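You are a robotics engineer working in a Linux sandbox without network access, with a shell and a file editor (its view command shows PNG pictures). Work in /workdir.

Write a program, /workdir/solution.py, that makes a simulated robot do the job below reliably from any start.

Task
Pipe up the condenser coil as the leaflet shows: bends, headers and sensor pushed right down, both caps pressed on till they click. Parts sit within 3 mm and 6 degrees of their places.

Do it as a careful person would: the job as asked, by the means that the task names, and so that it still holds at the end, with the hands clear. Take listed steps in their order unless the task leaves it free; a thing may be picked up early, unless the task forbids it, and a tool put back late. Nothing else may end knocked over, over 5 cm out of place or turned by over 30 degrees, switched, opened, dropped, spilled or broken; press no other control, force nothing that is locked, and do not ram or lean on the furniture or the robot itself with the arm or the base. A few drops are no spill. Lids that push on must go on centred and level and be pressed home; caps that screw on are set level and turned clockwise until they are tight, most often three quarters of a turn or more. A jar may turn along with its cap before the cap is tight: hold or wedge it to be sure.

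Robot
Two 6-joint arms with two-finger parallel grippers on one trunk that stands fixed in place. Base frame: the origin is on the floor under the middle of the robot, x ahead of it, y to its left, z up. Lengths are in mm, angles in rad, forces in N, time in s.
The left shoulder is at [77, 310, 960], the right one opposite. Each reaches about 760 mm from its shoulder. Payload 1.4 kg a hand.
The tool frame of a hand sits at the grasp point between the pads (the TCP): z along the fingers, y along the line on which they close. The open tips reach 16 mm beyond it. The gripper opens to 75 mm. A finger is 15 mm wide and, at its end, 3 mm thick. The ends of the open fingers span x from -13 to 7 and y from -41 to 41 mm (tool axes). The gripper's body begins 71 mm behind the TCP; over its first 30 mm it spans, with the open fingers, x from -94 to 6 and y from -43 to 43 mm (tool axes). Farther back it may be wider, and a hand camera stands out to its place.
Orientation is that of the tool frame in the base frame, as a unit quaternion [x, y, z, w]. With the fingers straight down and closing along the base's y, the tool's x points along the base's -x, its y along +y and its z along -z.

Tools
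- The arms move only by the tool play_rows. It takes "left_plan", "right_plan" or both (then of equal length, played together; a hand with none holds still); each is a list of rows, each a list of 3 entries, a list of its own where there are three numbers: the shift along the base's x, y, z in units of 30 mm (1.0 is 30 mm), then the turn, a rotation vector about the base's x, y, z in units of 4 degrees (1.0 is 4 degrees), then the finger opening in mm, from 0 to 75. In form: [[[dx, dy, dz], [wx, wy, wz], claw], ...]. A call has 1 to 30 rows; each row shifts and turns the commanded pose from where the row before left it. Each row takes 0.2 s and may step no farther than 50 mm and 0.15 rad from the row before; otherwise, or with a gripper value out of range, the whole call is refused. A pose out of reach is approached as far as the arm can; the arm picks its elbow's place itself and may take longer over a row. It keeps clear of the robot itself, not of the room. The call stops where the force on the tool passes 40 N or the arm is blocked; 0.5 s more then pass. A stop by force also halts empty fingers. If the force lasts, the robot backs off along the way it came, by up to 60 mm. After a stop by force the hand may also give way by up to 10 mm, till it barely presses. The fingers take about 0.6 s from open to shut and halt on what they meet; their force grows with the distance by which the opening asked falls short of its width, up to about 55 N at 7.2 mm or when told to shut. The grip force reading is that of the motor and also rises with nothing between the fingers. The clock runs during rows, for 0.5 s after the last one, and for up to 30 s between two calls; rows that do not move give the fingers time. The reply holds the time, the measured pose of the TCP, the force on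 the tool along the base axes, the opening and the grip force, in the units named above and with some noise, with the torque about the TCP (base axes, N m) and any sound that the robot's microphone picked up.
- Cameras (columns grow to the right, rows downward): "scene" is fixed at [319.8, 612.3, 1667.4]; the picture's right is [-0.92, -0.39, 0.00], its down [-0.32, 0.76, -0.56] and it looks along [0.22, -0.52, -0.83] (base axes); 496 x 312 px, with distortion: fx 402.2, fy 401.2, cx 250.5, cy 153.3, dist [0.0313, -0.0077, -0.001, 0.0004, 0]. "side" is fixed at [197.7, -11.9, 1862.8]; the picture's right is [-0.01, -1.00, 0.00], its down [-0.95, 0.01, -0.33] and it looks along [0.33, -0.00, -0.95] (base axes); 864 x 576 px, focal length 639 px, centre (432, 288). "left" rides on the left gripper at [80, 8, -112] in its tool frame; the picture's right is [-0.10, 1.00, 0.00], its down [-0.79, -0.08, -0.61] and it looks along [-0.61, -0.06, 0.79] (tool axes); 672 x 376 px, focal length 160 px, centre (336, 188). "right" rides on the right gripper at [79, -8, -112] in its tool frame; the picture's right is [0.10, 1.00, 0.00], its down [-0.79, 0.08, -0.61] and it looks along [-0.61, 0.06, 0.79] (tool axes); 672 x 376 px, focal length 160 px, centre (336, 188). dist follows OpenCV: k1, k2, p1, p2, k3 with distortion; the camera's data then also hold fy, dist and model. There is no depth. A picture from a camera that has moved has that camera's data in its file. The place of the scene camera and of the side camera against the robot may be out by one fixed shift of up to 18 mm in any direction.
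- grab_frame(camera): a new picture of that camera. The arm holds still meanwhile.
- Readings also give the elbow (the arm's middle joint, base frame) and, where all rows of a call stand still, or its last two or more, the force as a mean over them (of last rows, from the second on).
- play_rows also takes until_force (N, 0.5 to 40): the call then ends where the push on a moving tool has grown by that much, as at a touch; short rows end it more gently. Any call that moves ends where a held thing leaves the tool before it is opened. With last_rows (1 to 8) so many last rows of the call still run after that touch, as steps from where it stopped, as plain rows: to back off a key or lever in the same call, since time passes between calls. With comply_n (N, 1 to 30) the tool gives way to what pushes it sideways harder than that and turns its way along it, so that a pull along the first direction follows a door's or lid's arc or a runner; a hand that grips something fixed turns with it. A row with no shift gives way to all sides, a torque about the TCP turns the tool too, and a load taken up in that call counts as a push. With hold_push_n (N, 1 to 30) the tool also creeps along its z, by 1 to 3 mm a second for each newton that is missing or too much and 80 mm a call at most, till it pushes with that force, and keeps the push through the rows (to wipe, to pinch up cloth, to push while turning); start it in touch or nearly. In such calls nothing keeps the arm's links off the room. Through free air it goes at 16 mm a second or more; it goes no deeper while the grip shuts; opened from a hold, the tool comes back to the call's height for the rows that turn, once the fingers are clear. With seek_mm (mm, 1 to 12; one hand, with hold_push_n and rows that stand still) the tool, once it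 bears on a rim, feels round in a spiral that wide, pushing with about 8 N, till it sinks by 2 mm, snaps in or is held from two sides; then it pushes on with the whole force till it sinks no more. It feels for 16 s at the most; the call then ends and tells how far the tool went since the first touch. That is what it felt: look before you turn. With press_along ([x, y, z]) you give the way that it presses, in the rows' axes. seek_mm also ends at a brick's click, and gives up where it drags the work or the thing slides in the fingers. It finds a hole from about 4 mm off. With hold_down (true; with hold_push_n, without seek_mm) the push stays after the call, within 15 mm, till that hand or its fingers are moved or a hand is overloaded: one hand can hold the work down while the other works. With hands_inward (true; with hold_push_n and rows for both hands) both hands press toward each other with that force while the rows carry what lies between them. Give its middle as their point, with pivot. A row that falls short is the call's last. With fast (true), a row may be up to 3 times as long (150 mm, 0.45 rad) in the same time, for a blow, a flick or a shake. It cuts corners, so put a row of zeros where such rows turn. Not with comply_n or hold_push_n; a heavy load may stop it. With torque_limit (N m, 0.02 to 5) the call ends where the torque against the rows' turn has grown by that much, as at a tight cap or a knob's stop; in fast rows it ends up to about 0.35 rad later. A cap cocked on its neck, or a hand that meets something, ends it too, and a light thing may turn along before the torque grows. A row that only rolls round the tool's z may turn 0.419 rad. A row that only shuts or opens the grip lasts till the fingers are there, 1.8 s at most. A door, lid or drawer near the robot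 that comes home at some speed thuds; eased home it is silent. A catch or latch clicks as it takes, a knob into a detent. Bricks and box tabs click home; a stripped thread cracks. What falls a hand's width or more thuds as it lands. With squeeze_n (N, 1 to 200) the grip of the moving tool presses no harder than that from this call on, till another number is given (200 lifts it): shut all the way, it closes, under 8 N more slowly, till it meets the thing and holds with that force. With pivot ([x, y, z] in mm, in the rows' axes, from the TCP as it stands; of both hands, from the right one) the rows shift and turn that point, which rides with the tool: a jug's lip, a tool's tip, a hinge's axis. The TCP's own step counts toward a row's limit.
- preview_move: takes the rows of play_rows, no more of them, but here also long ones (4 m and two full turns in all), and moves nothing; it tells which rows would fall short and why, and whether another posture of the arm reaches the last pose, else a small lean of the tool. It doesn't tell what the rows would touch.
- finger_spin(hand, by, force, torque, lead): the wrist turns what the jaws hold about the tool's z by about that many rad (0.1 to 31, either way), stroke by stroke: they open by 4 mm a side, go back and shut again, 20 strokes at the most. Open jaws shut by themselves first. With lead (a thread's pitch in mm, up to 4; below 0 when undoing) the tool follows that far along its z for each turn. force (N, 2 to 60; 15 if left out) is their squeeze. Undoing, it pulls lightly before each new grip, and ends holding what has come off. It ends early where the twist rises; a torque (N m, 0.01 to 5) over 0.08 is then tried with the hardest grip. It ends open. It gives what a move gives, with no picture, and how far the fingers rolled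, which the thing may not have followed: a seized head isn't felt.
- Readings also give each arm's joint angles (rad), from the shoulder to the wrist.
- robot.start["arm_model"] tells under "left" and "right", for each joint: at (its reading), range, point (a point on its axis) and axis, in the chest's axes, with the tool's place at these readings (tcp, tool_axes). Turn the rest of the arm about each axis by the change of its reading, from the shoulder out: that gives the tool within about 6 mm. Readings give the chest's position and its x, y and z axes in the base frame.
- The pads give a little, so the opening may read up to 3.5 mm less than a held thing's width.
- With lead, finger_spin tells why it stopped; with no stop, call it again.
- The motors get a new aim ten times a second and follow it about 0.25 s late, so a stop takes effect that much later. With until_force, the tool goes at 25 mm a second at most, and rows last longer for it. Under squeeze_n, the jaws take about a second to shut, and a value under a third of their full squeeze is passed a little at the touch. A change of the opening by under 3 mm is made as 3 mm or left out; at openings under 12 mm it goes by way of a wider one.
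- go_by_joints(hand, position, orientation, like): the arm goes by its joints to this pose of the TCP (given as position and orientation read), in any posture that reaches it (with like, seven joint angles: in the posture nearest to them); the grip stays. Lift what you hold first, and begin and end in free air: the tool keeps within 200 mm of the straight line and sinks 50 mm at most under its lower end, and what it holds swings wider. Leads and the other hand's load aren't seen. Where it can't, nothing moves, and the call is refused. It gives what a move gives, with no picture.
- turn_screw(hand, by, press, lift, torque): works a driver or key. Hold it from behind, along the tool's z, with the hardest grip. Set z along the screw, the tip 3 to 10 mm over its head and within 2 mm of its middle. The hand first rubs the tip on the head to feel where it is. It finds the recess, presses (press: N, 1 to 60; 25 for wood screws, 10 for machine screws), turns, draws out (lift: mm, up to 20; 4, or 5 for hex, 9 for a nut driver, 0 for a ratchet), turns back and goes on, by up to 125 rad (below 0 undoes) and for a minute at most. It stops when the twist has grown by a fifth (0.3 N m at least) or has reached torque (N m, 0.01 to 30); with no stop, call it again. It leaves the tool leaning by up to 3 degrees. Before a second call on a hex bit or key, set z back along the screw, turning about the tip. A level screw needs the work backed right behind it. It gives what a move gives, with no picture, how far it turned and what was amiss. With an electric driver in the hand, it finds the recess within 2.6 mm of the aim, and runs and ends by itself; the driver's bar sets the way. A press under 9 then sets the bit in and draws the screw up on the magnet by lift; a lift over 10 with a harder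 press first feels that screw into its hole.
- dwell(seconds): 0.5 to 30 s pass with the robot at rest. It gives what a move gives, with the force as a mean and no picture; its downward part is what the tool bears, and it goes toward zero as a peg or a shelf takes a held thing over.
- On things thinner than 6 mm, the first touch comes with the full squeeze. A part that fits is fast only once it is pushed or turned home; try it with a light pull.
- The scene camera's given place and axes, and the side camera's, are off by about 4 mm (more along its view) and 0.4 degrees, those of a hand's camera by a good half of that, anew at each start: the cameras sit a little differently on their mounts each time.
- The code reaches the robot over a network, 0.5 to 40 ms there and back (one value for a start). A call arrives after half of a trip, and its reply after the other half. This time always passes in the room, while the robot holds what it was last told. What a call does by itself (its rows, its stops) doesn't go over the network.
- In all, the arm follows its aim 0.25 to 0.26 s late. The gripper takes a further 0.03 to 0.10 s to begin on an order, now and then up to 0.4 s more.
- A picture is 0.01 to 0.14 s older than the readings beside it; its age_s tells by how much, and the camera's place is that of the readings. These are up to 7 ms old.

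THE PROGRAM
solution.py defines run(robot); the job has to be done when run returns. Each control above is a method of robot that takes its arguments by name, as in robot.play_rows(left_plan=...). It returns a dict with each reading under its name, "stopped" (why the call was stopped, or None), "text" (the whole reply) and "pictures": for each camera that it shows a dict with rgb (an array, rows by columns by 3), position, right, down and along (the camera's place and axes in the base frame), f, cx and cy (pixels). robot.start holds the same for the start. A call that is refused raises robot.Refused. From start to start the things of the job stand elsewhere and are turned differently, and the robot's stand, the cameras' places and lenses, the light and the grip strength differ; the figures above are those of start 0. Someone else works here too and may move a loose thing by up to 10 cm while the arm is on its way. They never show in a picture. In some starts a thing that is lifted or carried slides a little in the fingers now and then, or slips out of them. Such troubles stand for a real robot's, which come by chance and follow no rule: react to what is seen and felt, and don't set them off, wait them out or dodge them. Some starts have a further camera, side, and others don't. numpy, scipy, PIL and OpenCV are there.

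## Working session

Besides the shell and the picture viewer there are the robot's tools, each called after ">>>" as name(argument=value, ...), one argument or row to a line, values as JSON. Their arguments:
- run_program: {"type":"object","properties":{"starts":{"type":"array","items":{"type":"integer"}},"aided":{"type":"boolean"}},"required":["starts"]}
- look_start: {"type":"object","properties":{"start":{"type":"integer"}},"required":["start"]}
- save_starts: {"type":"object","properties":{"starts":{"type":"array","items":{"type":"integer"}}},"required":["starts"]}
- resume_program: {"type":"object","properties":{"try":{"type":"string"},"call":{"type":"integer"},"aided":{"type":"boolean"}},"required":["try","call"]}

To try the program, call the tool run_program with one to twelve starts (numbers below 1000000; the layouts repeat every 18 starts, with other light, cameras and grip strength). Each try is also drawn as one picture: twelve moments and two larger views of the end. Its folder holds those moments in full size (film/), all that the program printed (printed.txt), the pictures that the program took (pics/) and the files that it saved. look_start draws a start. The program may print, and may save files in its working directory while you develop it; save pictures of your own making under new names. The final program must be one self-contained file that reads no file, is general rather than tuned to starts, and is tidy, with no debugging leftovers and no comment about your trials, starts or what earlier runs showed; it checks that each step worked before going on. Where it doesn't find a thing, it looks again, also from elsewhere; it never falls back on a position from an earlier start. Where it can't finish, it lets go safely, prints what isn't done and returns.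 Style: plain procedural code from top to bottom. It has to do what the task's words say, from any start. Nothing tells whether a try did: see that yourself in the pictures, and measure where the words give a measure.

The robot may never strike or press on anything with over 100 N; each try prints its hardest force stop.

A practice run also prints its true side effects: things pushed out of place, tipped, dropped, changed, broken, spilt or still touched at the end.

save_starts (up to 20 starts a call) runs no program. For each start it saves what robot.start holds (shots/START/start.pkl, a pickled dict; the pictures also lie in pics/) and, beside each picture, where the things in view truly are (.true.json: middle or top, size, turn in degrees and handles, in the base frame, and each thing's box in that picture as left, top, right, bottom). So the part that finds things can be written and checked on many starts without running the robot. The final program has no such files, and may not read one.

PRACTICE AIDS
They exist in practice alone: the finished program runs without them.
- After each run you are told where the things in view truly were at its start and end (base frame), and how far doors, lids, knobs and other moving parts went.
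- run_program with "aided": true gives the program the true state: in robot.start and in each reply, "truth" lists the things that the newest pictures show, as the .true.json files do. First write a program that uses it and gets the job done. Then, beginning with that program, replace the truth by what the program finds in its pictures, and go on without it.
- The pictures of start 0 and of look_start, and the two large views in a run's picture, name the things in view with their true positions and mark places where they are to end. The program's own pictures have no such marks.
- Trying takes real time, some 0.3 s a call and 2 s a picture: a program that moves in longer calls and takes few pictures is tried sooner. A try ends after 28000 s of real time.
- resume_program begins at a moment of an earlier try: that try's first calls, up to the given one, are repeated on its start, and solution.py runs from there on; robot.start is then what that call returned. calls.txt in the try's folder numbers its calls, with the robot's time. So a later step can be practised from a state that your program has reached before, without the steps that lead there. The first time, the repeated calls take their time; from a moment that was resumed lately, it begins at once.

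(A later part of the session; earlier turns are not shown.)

View /workdir/v/a.png

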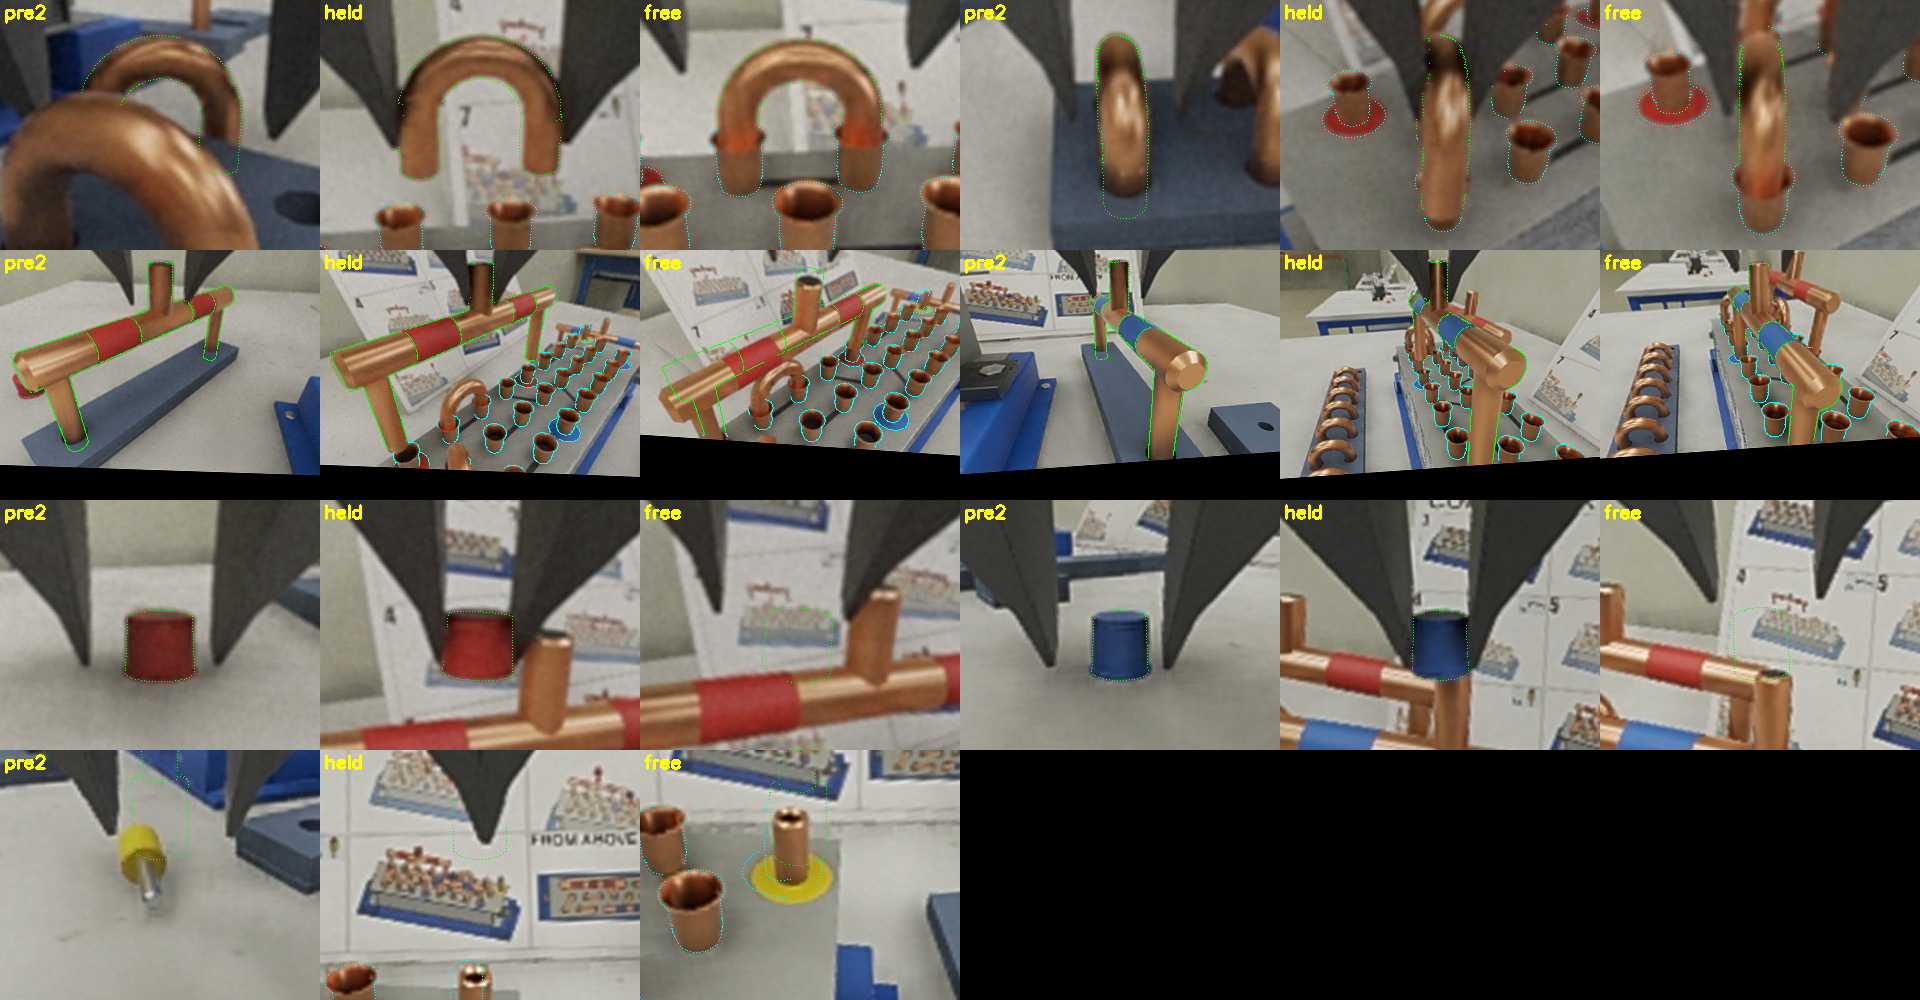

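```bash
cd /workdir && ls && ls p runs && cat mk.sh && cat p/a_head.py p/b_shapes.py
```

```text
__pycache__
coil0.json
crop.py
dev0.py
kin0.py
ld.py
lg.py
mk.sh
mock.py
mont.py
p
pics
pl.py
plot.py
runs
shots
shp.py
solution.py
src
start0
t1.py
t2.py
t3.py
t4.py
t5.py
t6.py
t7.py
t8.py
t9.py
v
p:
a_head.py
b_shapes.py
c_vision.py
d_arm.py
e_move.py
g_grasp.py
x1.py
x2.py
x3.py
x4.py
x_dev.py
x_lib.py

runs:
002_start14
003_start0
004_start0
005_start0
005_start1
005_start12
005_start16
005_start17
005_start5
006_start0
006_start17
007_start17
008_start0
009_start0
010_start0
011_start17
#!/bin/sh
cd /workdir/p && cat [a-w]_*.py "$@" > ../solution.py && python3 -m py_compile ../solution.py
"""Pipe up the condenser coil: bends, headers, caps and sensor, in the leaflet's order.

Lengths are in mm and poses are 4x4 matrices. Everything is reckoned in a world frame that is tied to the
coil: each hand picture that shows the coil also refines a model of how that arm differs from its readings.
"""
from types import SimpleNamespace

import cv2
import numpy as np
from scipy.spatial.transform import Rotation

S = SimpleNamespace()  # the robot, its last readings, the arms' state and the things found


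# ---------------------------------------------------------------- poses

def frame(R=np.eye(3), p=(0, 0, 0)):
    T = np.eye(4)
    T[:3, :3], T[:3, 3] = R, p
    return T


def turn(axis, angle):
    c, s = np.cos(angle), np.sin(angle)
    rows = {'x': [[1, 0, 0], [0, c, -s], [0, s, c]], 'y': [[c, 0, s], [0, 1, 0], [-s, 0, c]],
            'z': [[c, -s, 0], [s, c, 0], [0, 0, 1]]}
    return np.array(rows[axis])


def at(x, y, z, yaw=0):
    return frame(turn('z', np.radians(yaw)), (x, y, z))


def up(z):
    return frame(p=(0, 0, z))


def inv(T):
    return frame(T[:3, :3].T, -T[:3, :3].T @ T[:3, 3])


def carry(T, X):
    return np.asarray(X, float) @ T[:3, :3].T + T[:3, 3]


def twist(v):
    return frame(Rotation.from_rotvec(v[3:]).as_matrix(), v[:3])


def untwist(T):
    return np.r_[T[:3, 3], Rotation.from_matrix(T[:3, :3]).as_rotvec()]


def adjoint(T):
    """Turns a small twist in the axes of T into the same motion in the axes that T is given in."""
    R = T[:3, :3]
    return np.block([[R, np.cross(T[:3, 3], R.T).T], [np.zeros((3, 3)), R]])


def spread(*sigma):
    """Covariance of a pose from three lengths and three angles in degrees."""
    return np.diag(np.r_[sigma[:3], np.radians(sigma[3:])] ** 2)


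def yaw_of(T):
    return np.degrees(np.arctan2(T[1, 0], T[0, 0]))


def lean_of(T):
    return np.degrees(np.arccos(np.clip(T[2, 2], -1, 1)))


# ---------------------------------------------------------------- shapes: lists of (colour, corners of a convex piece)

GREY, COPPER, RED, BLUE, YELLOW, BLACK, SLATE, HIDDEN = range(8)
COLOUR = np.array([[150, 150, 146], [150, 98, 58], [165, 42, 42], [45, 95, 175], [190, 175, 30],
                   [50, 50, 50], [75, 90, 110], [60, 60, 60]], float)
TABLE, MOUTH = 740.0, 855.0  # heights of the table and of the coil's tube mouths
PITCH, ROW, PLATE = 38.1, 33.0, -17.7
MOUTHS = np.array([[(1 - row) * ROW, (3.75 - col - (row == 1) / 2) * PITCH, 0] for row in range(3) for col in range(8)])
WELL = np.array([32.8, -163.5, 5.5])
RINGS = [(RED, MOUTHS[0]), (RED, MOUTHS[4]), (BLUE, MOUTHS[19]), (BLUE, MOUTHS[23]), (YELLOW, WELL * [1, 1, 0])]


def ring(centre, radius, axis=(0, 0, 1), n=28):
    axis = np.array(axis, float)
    u = np.cross(axis, [0, 1, 0] if abs(axis[1]) < 0.9 else [1, 0, 0])
    u /= np.linalg.norm(u)
    t = np.arange(n) * 2 * np.pi / n
    return np.add(centre, 1.004 * radius * (np.outer(np.cos(t), u) + np.outer(np.sin(t), np.cross(axis, u))))


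def loft(colour, sections):
    return [(colour, np.vstack(pair)) for pair in zip(sections, sections[1:])]


def turned(colour, profile, origin=(0, 0, 0), axis=(0, 0, 1)):
    return loft(colour, [ring(np.add(origin, np.multiply(axis, z)), r, axis) for z, r in profile])


def box(colour, low, high):
    return [(colour, np.array([[x, y, z] for x in (low[0], high[0]) for y in (low[1], high[1])
                               for z in (low[2], high[2])], float))]


def moved(shape, T):
    return [(colour, carry(T, X)) for colour, X in shape]


def coil_shape():
    shape = [(colour, ring(centre + [0, 0, PLATE], 13.3)) for colour, centre in RINGS]
    for centre in MOUTHS:
        shape += turned(COPPER, [(0, 8.9), (-3, 7.15), (-13.4, 7.15), (PLATE, 6.2)], centre)
    return shape + turned(COPPER, [(0, 5.5), (PLATE - WELL[2], 5.5)], WELL)


def bend_shape():
    r, half, straight = 6.35, PITCH / 2, 17.6
    arc = [ring((half * np.cos(a), 0, straight + half * np.sin(a)), r, (-np.sin(a), 0, np.cos(a)))
           for a in np.linspace(0, np.pi, 13)]
    return loft(COPPER, [ring((half, 0, 0), r)] + arc + [ring((-half, 0, 0), r)])


def header_shape(colour, r, stub):
    shape = turned(COPPER, [(60, stub), (75, stub), (96, stub)])
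    for s in (1, -1):
        shape += turned(COPPER, [(0, 6.35), (15, 6.35), (35, 6.35), (60, 6.35)], (s * 2 * PITCH, 0, 0))
        for paint, stations in ((COPPER, (0, 13, 25.5)), (colour, (25.5, 40, 55.5)), (COPPER, (55.5, 72, 89))):
            shape += turned(paint, [(s * x, r) for x in stations], (0, 0, 60), (1, 0, 0))
    return shape


FINGER = np.array([[16, 3, -8, 3.5, 3], [0, 4.4, -21, 5.6, 5.5], [-28, 6, -43, 14, 10], [-52, 7, -69, 24, 16],
                   [-60, 7, -94, 26, 16]])  # z, front x, back x, thickness at the front and at the back


def gripper_shape(opening):
    y = opening / 2
    shape = box(HIDDEN, (-94, -43, -90), (6, 43, -60)) + box(HIDDEN, (-100, -y - 30, -62), (6, y + 30, -51))
    for s in (1, -1):
        shape += loft(BLACK, [np.array([[f, s * y, z], [f, s * (y + t), z], [b, s * (y + u), z], [b, s * y, z]])
                              for z, f, b, t, u in FINGER[:4]])
    return shape + turned(HIDDEN, [(-85, 30), (-150, 30)], (-44, 0, 0))


COIL = coil_shape()
COIL_BODY = box(GREY, (-52, -182, TABLE - MOUTH), (52, 170, PLATE)) + box(GREY, (-65, -210, TABLE - MOUTH), (65, 200, -90))
SHAPES = {
    'bend': bend_shape(),
    'inlet header': header_shape(RED, 9.5, 7.9),
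    'outlet header': header_shape(BLUE, 7.94, 6.35),
    'red cap': turned(RED, [(0, 11), (18, 10)]),
    'blue cap': turned(BLUE, [(0, 9), (18, 8)]),
    'sensor': (turned(GREY, [(0, 3), (24, 3)]) + turned(YELLOW, [(24, 8), (45, 8), (46, 7)])
               + turned(BLACK, [(46, 5), (54, 5)])),
}
```

```bash
cd /workdir && cat p/c_vision.py p/d_arm.py
```

```text
# ---------------------------------------------------------------- fitting shapes to pictures

def view(picture):
    U, _, V = np.linalg.svd(np.array([picture['right'], picture['down'], picture['along']]).T)
    return SimpleNamespace(T=frame(U @ V, picture['position']), rgb=picture['rgb'].astype(np.float32), blind=[],
                           f=np.array([picture['f'], picture.get('fy', picture['f'])]), dist=picture.get('dist'),
                           c=np.array([picture['cx'], picture['cy']]) - 0.5)


def pixels(v, X):
    """Where points given in the camera's axes appear in its picture."""
    x = X[..., :2] / np.maximum(X[..., 2:], 1.0)
    if v.dist is not None:
        k1, k2, p1, p2, k3 = v.dist
        a, b, r = x[..., 0], x[..., 1], np.minimum((x * x).sum(-1), 2)
        g = 1 + k1 * r + k2 * r ** 2 + k3 * r ** 3
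        x = np.stack([a * g + 2 * p1 * a * b + p2 * (r + 2 * a * a), b * g + p1 * (r + 2 * b * b) + 2 * p2 * a * b], -1)
    return x * v.f + v.c


def sample(image, uv):
    flat = uv.reshape(-1, uv.shape[-2], 2).astype(np.float32)
    parts = [cv2.remap(image, flat[k:k + 30000], None, cv2.INTER_LINEAR, borderMode=cv2.BORDER_REPLICATE)
             for k in range(0, len(flat), 30000)]
    return np.concatenate(parts).reshape(uv.shape[:-1] + image.shape[2:])


def paint(v, shape, T, others, fine):
    """A map of the colour expected at each pixel (plus 16 on the shape itself), and the shape's piece outlines."""
    h, w = v.rgb.shape[:2]
    W, pieces = inv(v.T), []
    for own, group, A in ((1, shape, W @ T), (0, [*others, *v.blind], W)):
        for colour, X in group:
            C = carry(A, X)
            uv = pixels(v, C)
            if C[:, 2].min() < 12 or (uv.max(0) < 0).any() or (uv.min(0) > (w, h)).any():
                continue
            k = cv2.convexHull(uv.astype(np.float32), returnPoints=False)[:, 0]
            flat = np.ptp(X[:, 2]) < 1e-6
            pieces.append((np.linalg.norm(C.mean(0)) + 1000 * flat, own, colour, X[k], uv[k]))
    pieces.sort(key=lambda piece: -piece[0])
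    label = np.zeros((h * fine, w * fine), np.uint8)
    for _, own, colour, _, uv in pieces:
        cv2.fillConvexPoly(label, np.round(((uv + 0.5) * fine - 0.5) * 16).astype(np.int32), colour + 16 * own, 8, 4)
    return label, [piece[2:] for piece in pieces if piece[1] and piece[2] != GREY]


def outline(v, shape, T, others=(), fine=3):
    """Visible edge points, one to a pixel: rows of point (3), pixel (2), normal (2), colour inside and outside."""
    label, hulls = paint(v, shape, T, others, fine)
    rows = [np.zeros((0, 8))]
    for colour, X, uv in hulls:
        side = np.roll(uv, -1, 0) - uv
        length = np.hypot(*side.T) + 1e-9
        run = np.r_[0, np.cumsum(length)]
        t = np.arange(0.5, run[-1], 1.0)
        k = np.searchsorted(run, t) - 1
        a = ((t - run[k]) / length[k])[:, None]
        rows.append(np.c_[X[k] * (1 - a) + np.roll(X, -1, 0)[k] * a, uv[k] + side[k] * a,
                          side[k, 1] / length[k], -side[k, 0] / length[k], np.full(len(k), colour)])
    o = np.vstack(rows)
    o = o[((o[:, 3:5] > 4) & (o[:, 3:5] < np.array(v.rgb.shape[1::-1]) - 5)).all(1)]
    steps = np.array([-1.6, -0.6, 0.7, 1.5, 2.3])[:, None, None]
    across = ((o[:, 3:5] + steps * o[:, 5:7] + 0.5) * fine).astype(int)
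    seen = label[across[..., 1], across[..., 0]]
    beyond = seen[2] % 16
    clean = (seen[:2] == o[:, 7] + 16).all(0) & (seen[2:] % 16 == beyond).all(0) & (beyond != o[:, 7]) & (beyond != HIDDEN)
    return np.c_[o, beyond][clean]


def contrast(o):
    """The change of hue expected across each edge point, or of brightness where the hue is alike."""
    step = COLOUR[o[:, 7].astype(int)] - COLOUR[o[:, 8].astype(int)]
    hue = step - step.mean(1, keepdims=True)
    size = np.linalg.norm(hue, axis=1, keepdims=True)
    return np.where(size > 35, hue / np.maximum(size, 1), np.sign(step.mean(1, keepdims=True)) / 4)


def edges(v, o, reach):
    """How far along its normal each edge point truly lies, and how strong the edge is there."""
    d = np.arange(-reach - 1, reach + 1.01, 0.5)
    spots = (o[:, None, 3:5] + d[:, None] * o[:, None, 5:7]).astype(np.float32)
    profile = cv2.remap(v.rgb, spots, None, cv2.INTER_CUBIC, borderMode=cv2.BORDER_REPLICATE)
    g = np.einsum('nkc,nc->nk', profile[:, :-2] - profile[:, 2:], contrast(o))
    k = np.argmax(g[:, 1:-1] * np.exp(-0.5 * (d[2:-2] / reach) ** 2), 1) + 1
    a, b, c = (g[np.arange(len(g)), k + step] for step in (-1, 0, 1))
    return d[k + 1] + 0.25 * np.clip((a - c) / np.minimum(a - 2 * b + c, -1e-6), -2, 2), b


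def edge_motion(v, T, o):
    """How each edge point moves along its normal with a twist of the shape, and with a swelling of the outline."""
    A = inv(v.T) @ T
    C, n = carry(A, o[:, :3]), o[:, 5:7] * v.f
    g = np.c_[n / C[:, 2:], -(n * C[:, :2]).sum(1) / C[:, 2] ** 2] @ A[:3, :3]
    return np.c_[g, np.cross(o[:, :3], g), np.ones(len(o))]


def fit(views, shape, T, cov, reaches=(4, 3, 2, 1.5, 1.5), others=(), expected=None):
    """Refine a pose from its outlines. cov is the doubt about the expected pose (T if none), in the shape's axes."""
    expected = T if expected is None else expected
    prior = np.zeros((7, 7))
    prior[:6, :6], prior[6, 6] = np.linalg.inv(cov), 1 / 0.15 ** 2
    for reach in reaches:
        seen = [(v, o) for v, o in ((v, outline(v, shape, T, others)) for v in views) if len(o)]
        if not seen:
            return SimpleNamespace(T=expected, cov=cov, score=0.0, count=0, points=0)
        d, strength = np.hstack([edges(v, o, reach) for v, o in seen])
        J = np.vstack([edge_motion(v, T, o) for v, o in seen])
        x, x0 = np.zeros(7), np.r_[untwist(inv(T) @ expected), 0]
        for _ in range(5):
            w = np.clip((strength - 2) / 8, 0, 1) / (1 + ((d - J @ x) / (reach / 5)) ** 2) * 2 / reach ** 2
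            H = J.T @ (J * w[:, None]) + prior
            x = np.linalg.solve(H, J.T @ (w * d) + prior @ x0)
        T = T @ twist(x[:6])
    good = (abs(d - J @ x) < 0.6) & (strength > 4)
    return SimpleNamespace(T=T, cov=np.linalg.inv(H)[:6, :6], score=good.mean(), count=good.sum(), points=len(good))


def grid(span, step):
    axes = [np.arange(-(s // step), s // step + 1) * step for s in span]
    return np.stack(np.meshgrid(*axes), -1).reshape(-1, len(span))


def search(v, shape, T, cov, span, step=2, others=(), tries=3):
    """Fit a shape that may lie as far as span from T along each of its axes."""
    o = outline(v, shape, T, others)
    if len(o) < 10:
        return fit([v], shape, T, cov, others=others)
    o = o[::max(1, len(o) // 200)]
    shifts, soft, n = grid(span, step), cv2.GaussianBlur(v.rgb, (0, 0), 1.5), 1.5 * o[:, 5:7]
    uv = pixels(v, carry(inv(v.T) @ T, o[:, :3] + shifts[:, None]))
    merit = np.clip(((sample(soft, uv - n) - sample(soft, uv + n)) * contrast(o)).sum(2), -20, 20).mean(1)
    fits = []
    for _ in range(tries):
        best = shifts[merit.argmax()]
        merit[np.linalg.norm(shifts - best, axis=1) < 2.5 * step] = -99
        fits.append(fit([v], shape, T @ frame(p=best), cov, (4, 3, 3, 2, 1.5, 1.5), others, T))
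    return max(fits, key=lambda f: f.count * f.score)


def hue(rgb):
    return 3 * (rgb - rgb.mean(-1, keepdims=True)) / (rgb.sum(-1, keepdims=True) + 30)


def likeness(v):
    """For each pixel and each colour up to YELLOW, how much the pixel looks like it (0 to 1)."""
    if not hasattr(v, 'like'):
        h = cv2.GaussianBlur(hue(v.rgb), (0, 0), 0.6)
        h -= np.median(h[::4, ::4].reshape(-1, 3), 0)
        size, ideal = np.linalg.norm(h, axis=-1, keepdims=True), hue(COLOUR[COPPER:BLACK])
        full = np.linalg.norm(ideal, axis=1)
        angle = np.arccos(np.clip(h @ ideal.T / (size + 1e-6) / full, -1, 1))
        like = np.clip(size / full * 2.5 - 0.3, 0, 1) * np.exp(-0.5 * (angle / 0.27) ** 2)
        v.like = np.dstack([1 - like.max(-1), like]).astype(np.float32)
    return v.like


def spot_coil(v, centre, span, yaws):
    """A rough pose of the coil, from where its mouths and its five coloured rings match the picture."""
    marks = [(COPPER, m + [0, 0, -5]) for m in MOUTHS] + [(GREY, m + [0, PITCH / 2, -12]) for m in MOUTHS]
    marks += [(colour, p) for colour, c in RINGS for p in ring(c + [0, 0, PLATE], 10.5, n=10)]
    colours, points = np.array([m[0] for m in marks]), np.array([m[1] for m in marks])
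    places, found = centre + grid(span, 3), []
    for yaw in yaws:
        uv = pixels(v, carry(inv(v.T), places[:, None] + carry(at(0, 0, 0, yaw), points)))
        merit = sum(sample(np.ascontiguousarray(likeness(v)[..., c]), uv[:, colours == c]).sum(1) for c in set(colours))
        found.append((merit.max(), at(*places[merit.argmax()], yaw)))
    return max(found, key=lambda f: f[0])[1]


# ---------------------------------------------------------------- the arms

SIDE = {'left': 1, 'right': -1}
UPPER, FORE, WRIST, HAND, OFFSET = 264.0, 252.2, 73.85, 166.45, 43.85
LOW = np.array([-2.583, -1.535, 0.24, -1.535, 0.035, -2.059])
HIGH = np.array([3.019, 2.059, 3.054, 1.535, 3.106, 2.059])
STIFFNESS = np.array([80, 80, 80, 10, 10, 10]) * 1000.0  # N mm per rad
FRICTION = np.radians([0.35, 0.75, 0.8, 0.5, 0.4, 0.5])  # how far a joint trails its command
PLAY = np.radians([0.15, 0.04, 0.01, 0.01, 0.02, 0.03])  # how far a link trails its motor
FLEX = np.radians([0, 0.14, -0.14, 0.54, 1.53, 0]) / 1000  # how far a link sags, per N mm of a 1 kg hand
# The unknowns of an arm: joint offsets, the pose of its base and the pose of its camera on the hand.
USUAL = np.r_[np.radians([0, 0, 0.7, 0, 0, 0]), 0, 0, 0, np.radians([0, -1.05, 0]), np.zeros(6)]
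DOUBT = np.r_[np.radians([0.5, 0.4, 0.5, 1.5, 1.5, 2]), 14, 14, 3, np.radians([0.3, 0.3, 0.4]),
              2, 1.7, 1.5, np.radians([0.2, 0.2, 0.2])]
SCATTER = spread(0.4, 0.4, 0.35, 0.1, 0.1, 0.08)  # what the model leaves unexplained, at the tool


def shoulder(hand):
    return np.array([60, 300 * SIDE[hand], 960.0])


def forward(hand, q):
    s, pitch = SIDE[hand], q[1] + q[2] + q[3]
    slopes, links = np.array([q[1], q[1] + q[2] - 0.24, pitch]), np.array([UPPER, FORE, WRIST])
    A = turn('z', -s * q[0])
    R = A @ turn('y', pitch) @ turn('x', -s * (q[4] - np.pi / 2)) @ turn('z', -s * q[5])
    return frame(R, shoulder(hand) + A @ [20 + links @ np.sin(slopes), 0, links @ np.cos(slopes)] + R @ [OFFSET, 0, HAND])


def inverse(hand, T):
    """Joint angles for one pose or many, and the margin left to the arm's limits (mm or degrees)."""
    s, R = SIDE[hand], T[..., :3, :3]
    w = T[..., :3, 3] - R @ [OFFSET, 0, HAND] - shoulder(hand)
    bearing = np.arctan2(w[..., 1], w[..., 0])
    c, n = np.cos(bearing)[..., None], np.sin(bearing)[..., None]
    ahead, aside = c * R[..., 0, :] + n * R[..., 1, :], c * R[..., 1, :] - n * R[..., 0, :]
    pitch = np.arctan2(ahead[..., 2], R[..., 2, 2]) % (2 * np.pi)
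    r, h = np.hypot(w[..., 0], w[..., 1]) - 20 - WRIST * np.sin(pitch), w[..., 2] - WRIST * np.cos(pitch)
    elbow = np.arccos(np.clip((r * r + h * h - UPPER ** 2 - FORE ** 2) / (2 * UPPER * FORE), -1, 1))
    lift = np.arctan2(r, h) - np.arctan2(FORE * np.sin(elbow), UPPER + FORE * np.cos(elbow))
    q = np.stack([-s * bearing, lift, elbow + 0.24, pitch - lift - elbow - 0.24,
                  np.pi / 2 + s * np.arcsin(np.clip(aside[..., 2], -1, 1)), -s * np.arctan2(aside[..., 0], aside[..., 1])], -1)
    room = np.degrees(np.minimum(q - LOW, HIGH - q))[..., [0, 1, 3, 4, 5]].min(-1)
    return q, np.minimum(UPPER + FORE - np.hypot(r, h), room)


def jacobian(hand, q):
    """The tool's twist, in its own axes, for each joint."""
    back = inv(forward(hand, q))
    return np.array([untwist(back @ forward(hand, q + step)) for step in 1e-5 * np.eye(6)]).T / 1e-5


def torques(hand, q, force, point=(0, 0, 0)):
    """The joint torques of a force (base axes) at a point of the tool."""
    force = forward(hand, q)[:3, :3].T @ force
    return jacobian(hand, q).T @ np.r_[force, np.cross(point, force)]


def pointing(x, y, z, bearing, tilt, roll=0):
    """A tool pose whose fingers lean from straight down towards a bearing; at roll 0 the camera is underneath."""
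    return frame(turn('z', np.radians(bearing)) @ turn('y', np.radians(180 - tilt)) @ turn('z', np.radians(roll)), (x, y, z))


def read_pose(hand):
    q = np.delete(np.array(S.reading[hand + '_joint angles']), 2)
    return frame(forward(hand, q)[:3, :3], S.reading[hand + '_position'])


def set_up_arm(hand):
    T = read_pose(hand)
    q = inverse(hand, T)[0]
    S.arms[hand] = SimpleNamespace(
        q=q, command=T, opening=75.0, held=None, model=USUAL.copy(), cov=np.diag(DOUBT ** 2), drift=np.eye(4),
        mount=inv(T) @ view(S.reading['pictures'][hand]).T, slack=np.zeros(6))


def base_error(hand):
    pivot = frame(p=shoulder(hand))
    return pivot @ twist(S.arms[hand].model[6:12]) @ inv(pivot)


def joint_error(hand, q):
    arm = S.arms[hand]
    return arm.model[:6] + FLEX * torques(hand, q, [0, 0, -9.81], (-44, 0, -120)) - PLAY * arm.slack


def tool_pose(hand, q=None):
    """Where the tool truly is at these joint readings."""
    q = S.arms[hand].q if q is None else q
    return base_error(hand) @ forward(hand, q + joint_error(hand, q)) @ S.arms[hand].drift


def camera_mount(hand):
    return S.arms[hand].mount @ twist(S.arms[hand].model[12:])


def joints_for(hand, T):
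    """The joint readings at which the tool truly is at T."""
    q = inverse(hand, inv(base_error(hand)) @ T @ inv(S.arms[hand].drift))[0]
    return q - joint_error(hand, q - joint_error(hand, q))


def margin(hand, T):
    return inverse(hand, inv(base_error(hand)) @ T)[1]


def take_reading(reading):
    S.reading = reading
    for hand, arm in S.arms.items():
        arm.q = inverse(hand, read_pose(hand))[0]
        arm.slack = np.clip((commanded(hand) - arm.q) / np.radians(0.1), -1, 1)


def commanded(hand):
    return inverse(hand, S.arms[hand].command)[0]


def play(hand, joints, opening=None, **options):
    """Command these joint angles, one row each. Returns why the call was stopped, if it was."""
    arm = S.arms[hand]
    arm.opening = arm.opening if opening is None else float(opening)
    for first in range(0, len(joints), 30):
        rows = []
        for q in joints[first:first + 30]:
            T = forward(hand, np.clip(q, LOW + [0, 0, 0.05, 0, 0, 0], HIGH))
            spin = Rotation.from_matrix(T[:3, :3] @ arm.command[:3, :3].T).as_rotvec(degrees=True)
            rows.append([((T[:3, 3] - arm.command[:3, 3]) / 30).tolist(), (spin / 4).tolist(), arm.opening])
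            arm.command = T
        take_reading(S.robot.play_rows(**{hand + '_plan': rows}, **options))
        if S.reading['stopped']:
            arm.command = read_pose(hand)
            return S.reading['stopped']
    return None


def steps(hand, q0, q1, length=30, angle=0.11):
    """Joint angles from q0 to q1, so close that no row moves or turns the tool by more than is given."""
    count = 1
    while True:
        way = np.linspace(q0, q1, count + 1)
        poses = [forward(hand, q) for q in way]
        moves = np.array([untwist(inv(a) @ b) for a, b in zip(poses, poses[1:])])
        excess = max(np.linalg.norm(moves[:, :3], axis=1).max() / length, np.linalg.norm(moves[:, 3:], axis=1).max() / angle)
        if excess <= 1:
            return list(way[1:])
        count = max(count + 1, int(count * excess))


def look(hand):
    """A picture from a hand's camera. If it shows the coil, its pose and the arm's model are corrected by that."""
    arm = S.arms[hand]
    v = view(S.robot.grab_frame(camera=hand)['pictures'][hand])
    arm.q = inverse(hand, v.T @ inv(arm.mount))[0]
    arm.drift = np.eye(4)
    place_view(hand, v)
    mount = camera_mount(hand)
    A = np.hstack([jacobian(hand, arm.q), adjoint(inv(tool_pose(hand)) @ frame(p=shoulder(hand))), adjoint(mount)])
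    to_coil = -adjoint(inv(S.coil) @ tool_pose(hand))
    A = to_coil @ A
    cov = A @ arm.cov @ A.T + to_coil @ SCATTER @ to_coil.T
    others = standing() + held_shape(hand, v.T)
    if np.trace(cov[:3, :3]) > 6 ** 2:
        start = spot_coil(v, S.coil[:3, 3], (48, 48, 24), [yaw_of(S.coil)])
        found = fit([v], COIL, start, cov, (6, 5, 4, 3, 2, 2, 1.5, 1.5), others, S.coil)
    else:
        found = fit([v], COIL, S.coil, cov, (3, 2, 1.5, 1.5), others)
    v.anchored = found.score > 0.55 and found.count > 100
    if v.anchored:
        gain = arm.cov @ A.T @ np.linalg.inv(cov)
        arm.model = arm.model + gain @ untwist(inv(S.coil) @ found.T)
        arm.cov = arm.cov - gain @ (cov - found.cov) @ gain.T
        arm.drift = inv(tool_pose(hand)) @ S.coil @ inv(found.T) @ v.T @ inv(camera_mount(hand))
        place_view(hand, v)
    return v


def place_view(hand, v):
    T = tool_pose(hand)
    v.T, v.blind = T @ camera_mount(hand), moved(gripper_shape(S.reading[hand + '_width']), T)


def standing(skip=None):
    """The pieces of all parts that are not in a hand, in the world's axes."""
    return [piece for part in S.parts if part is not skip and part.T is not None for piece in moved(part.shape, part.T)]


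def held_shape(hand, camera):
    part = S.arms[hand].held
    return moved(part.shape, camera @ part.grip) if part else []
```

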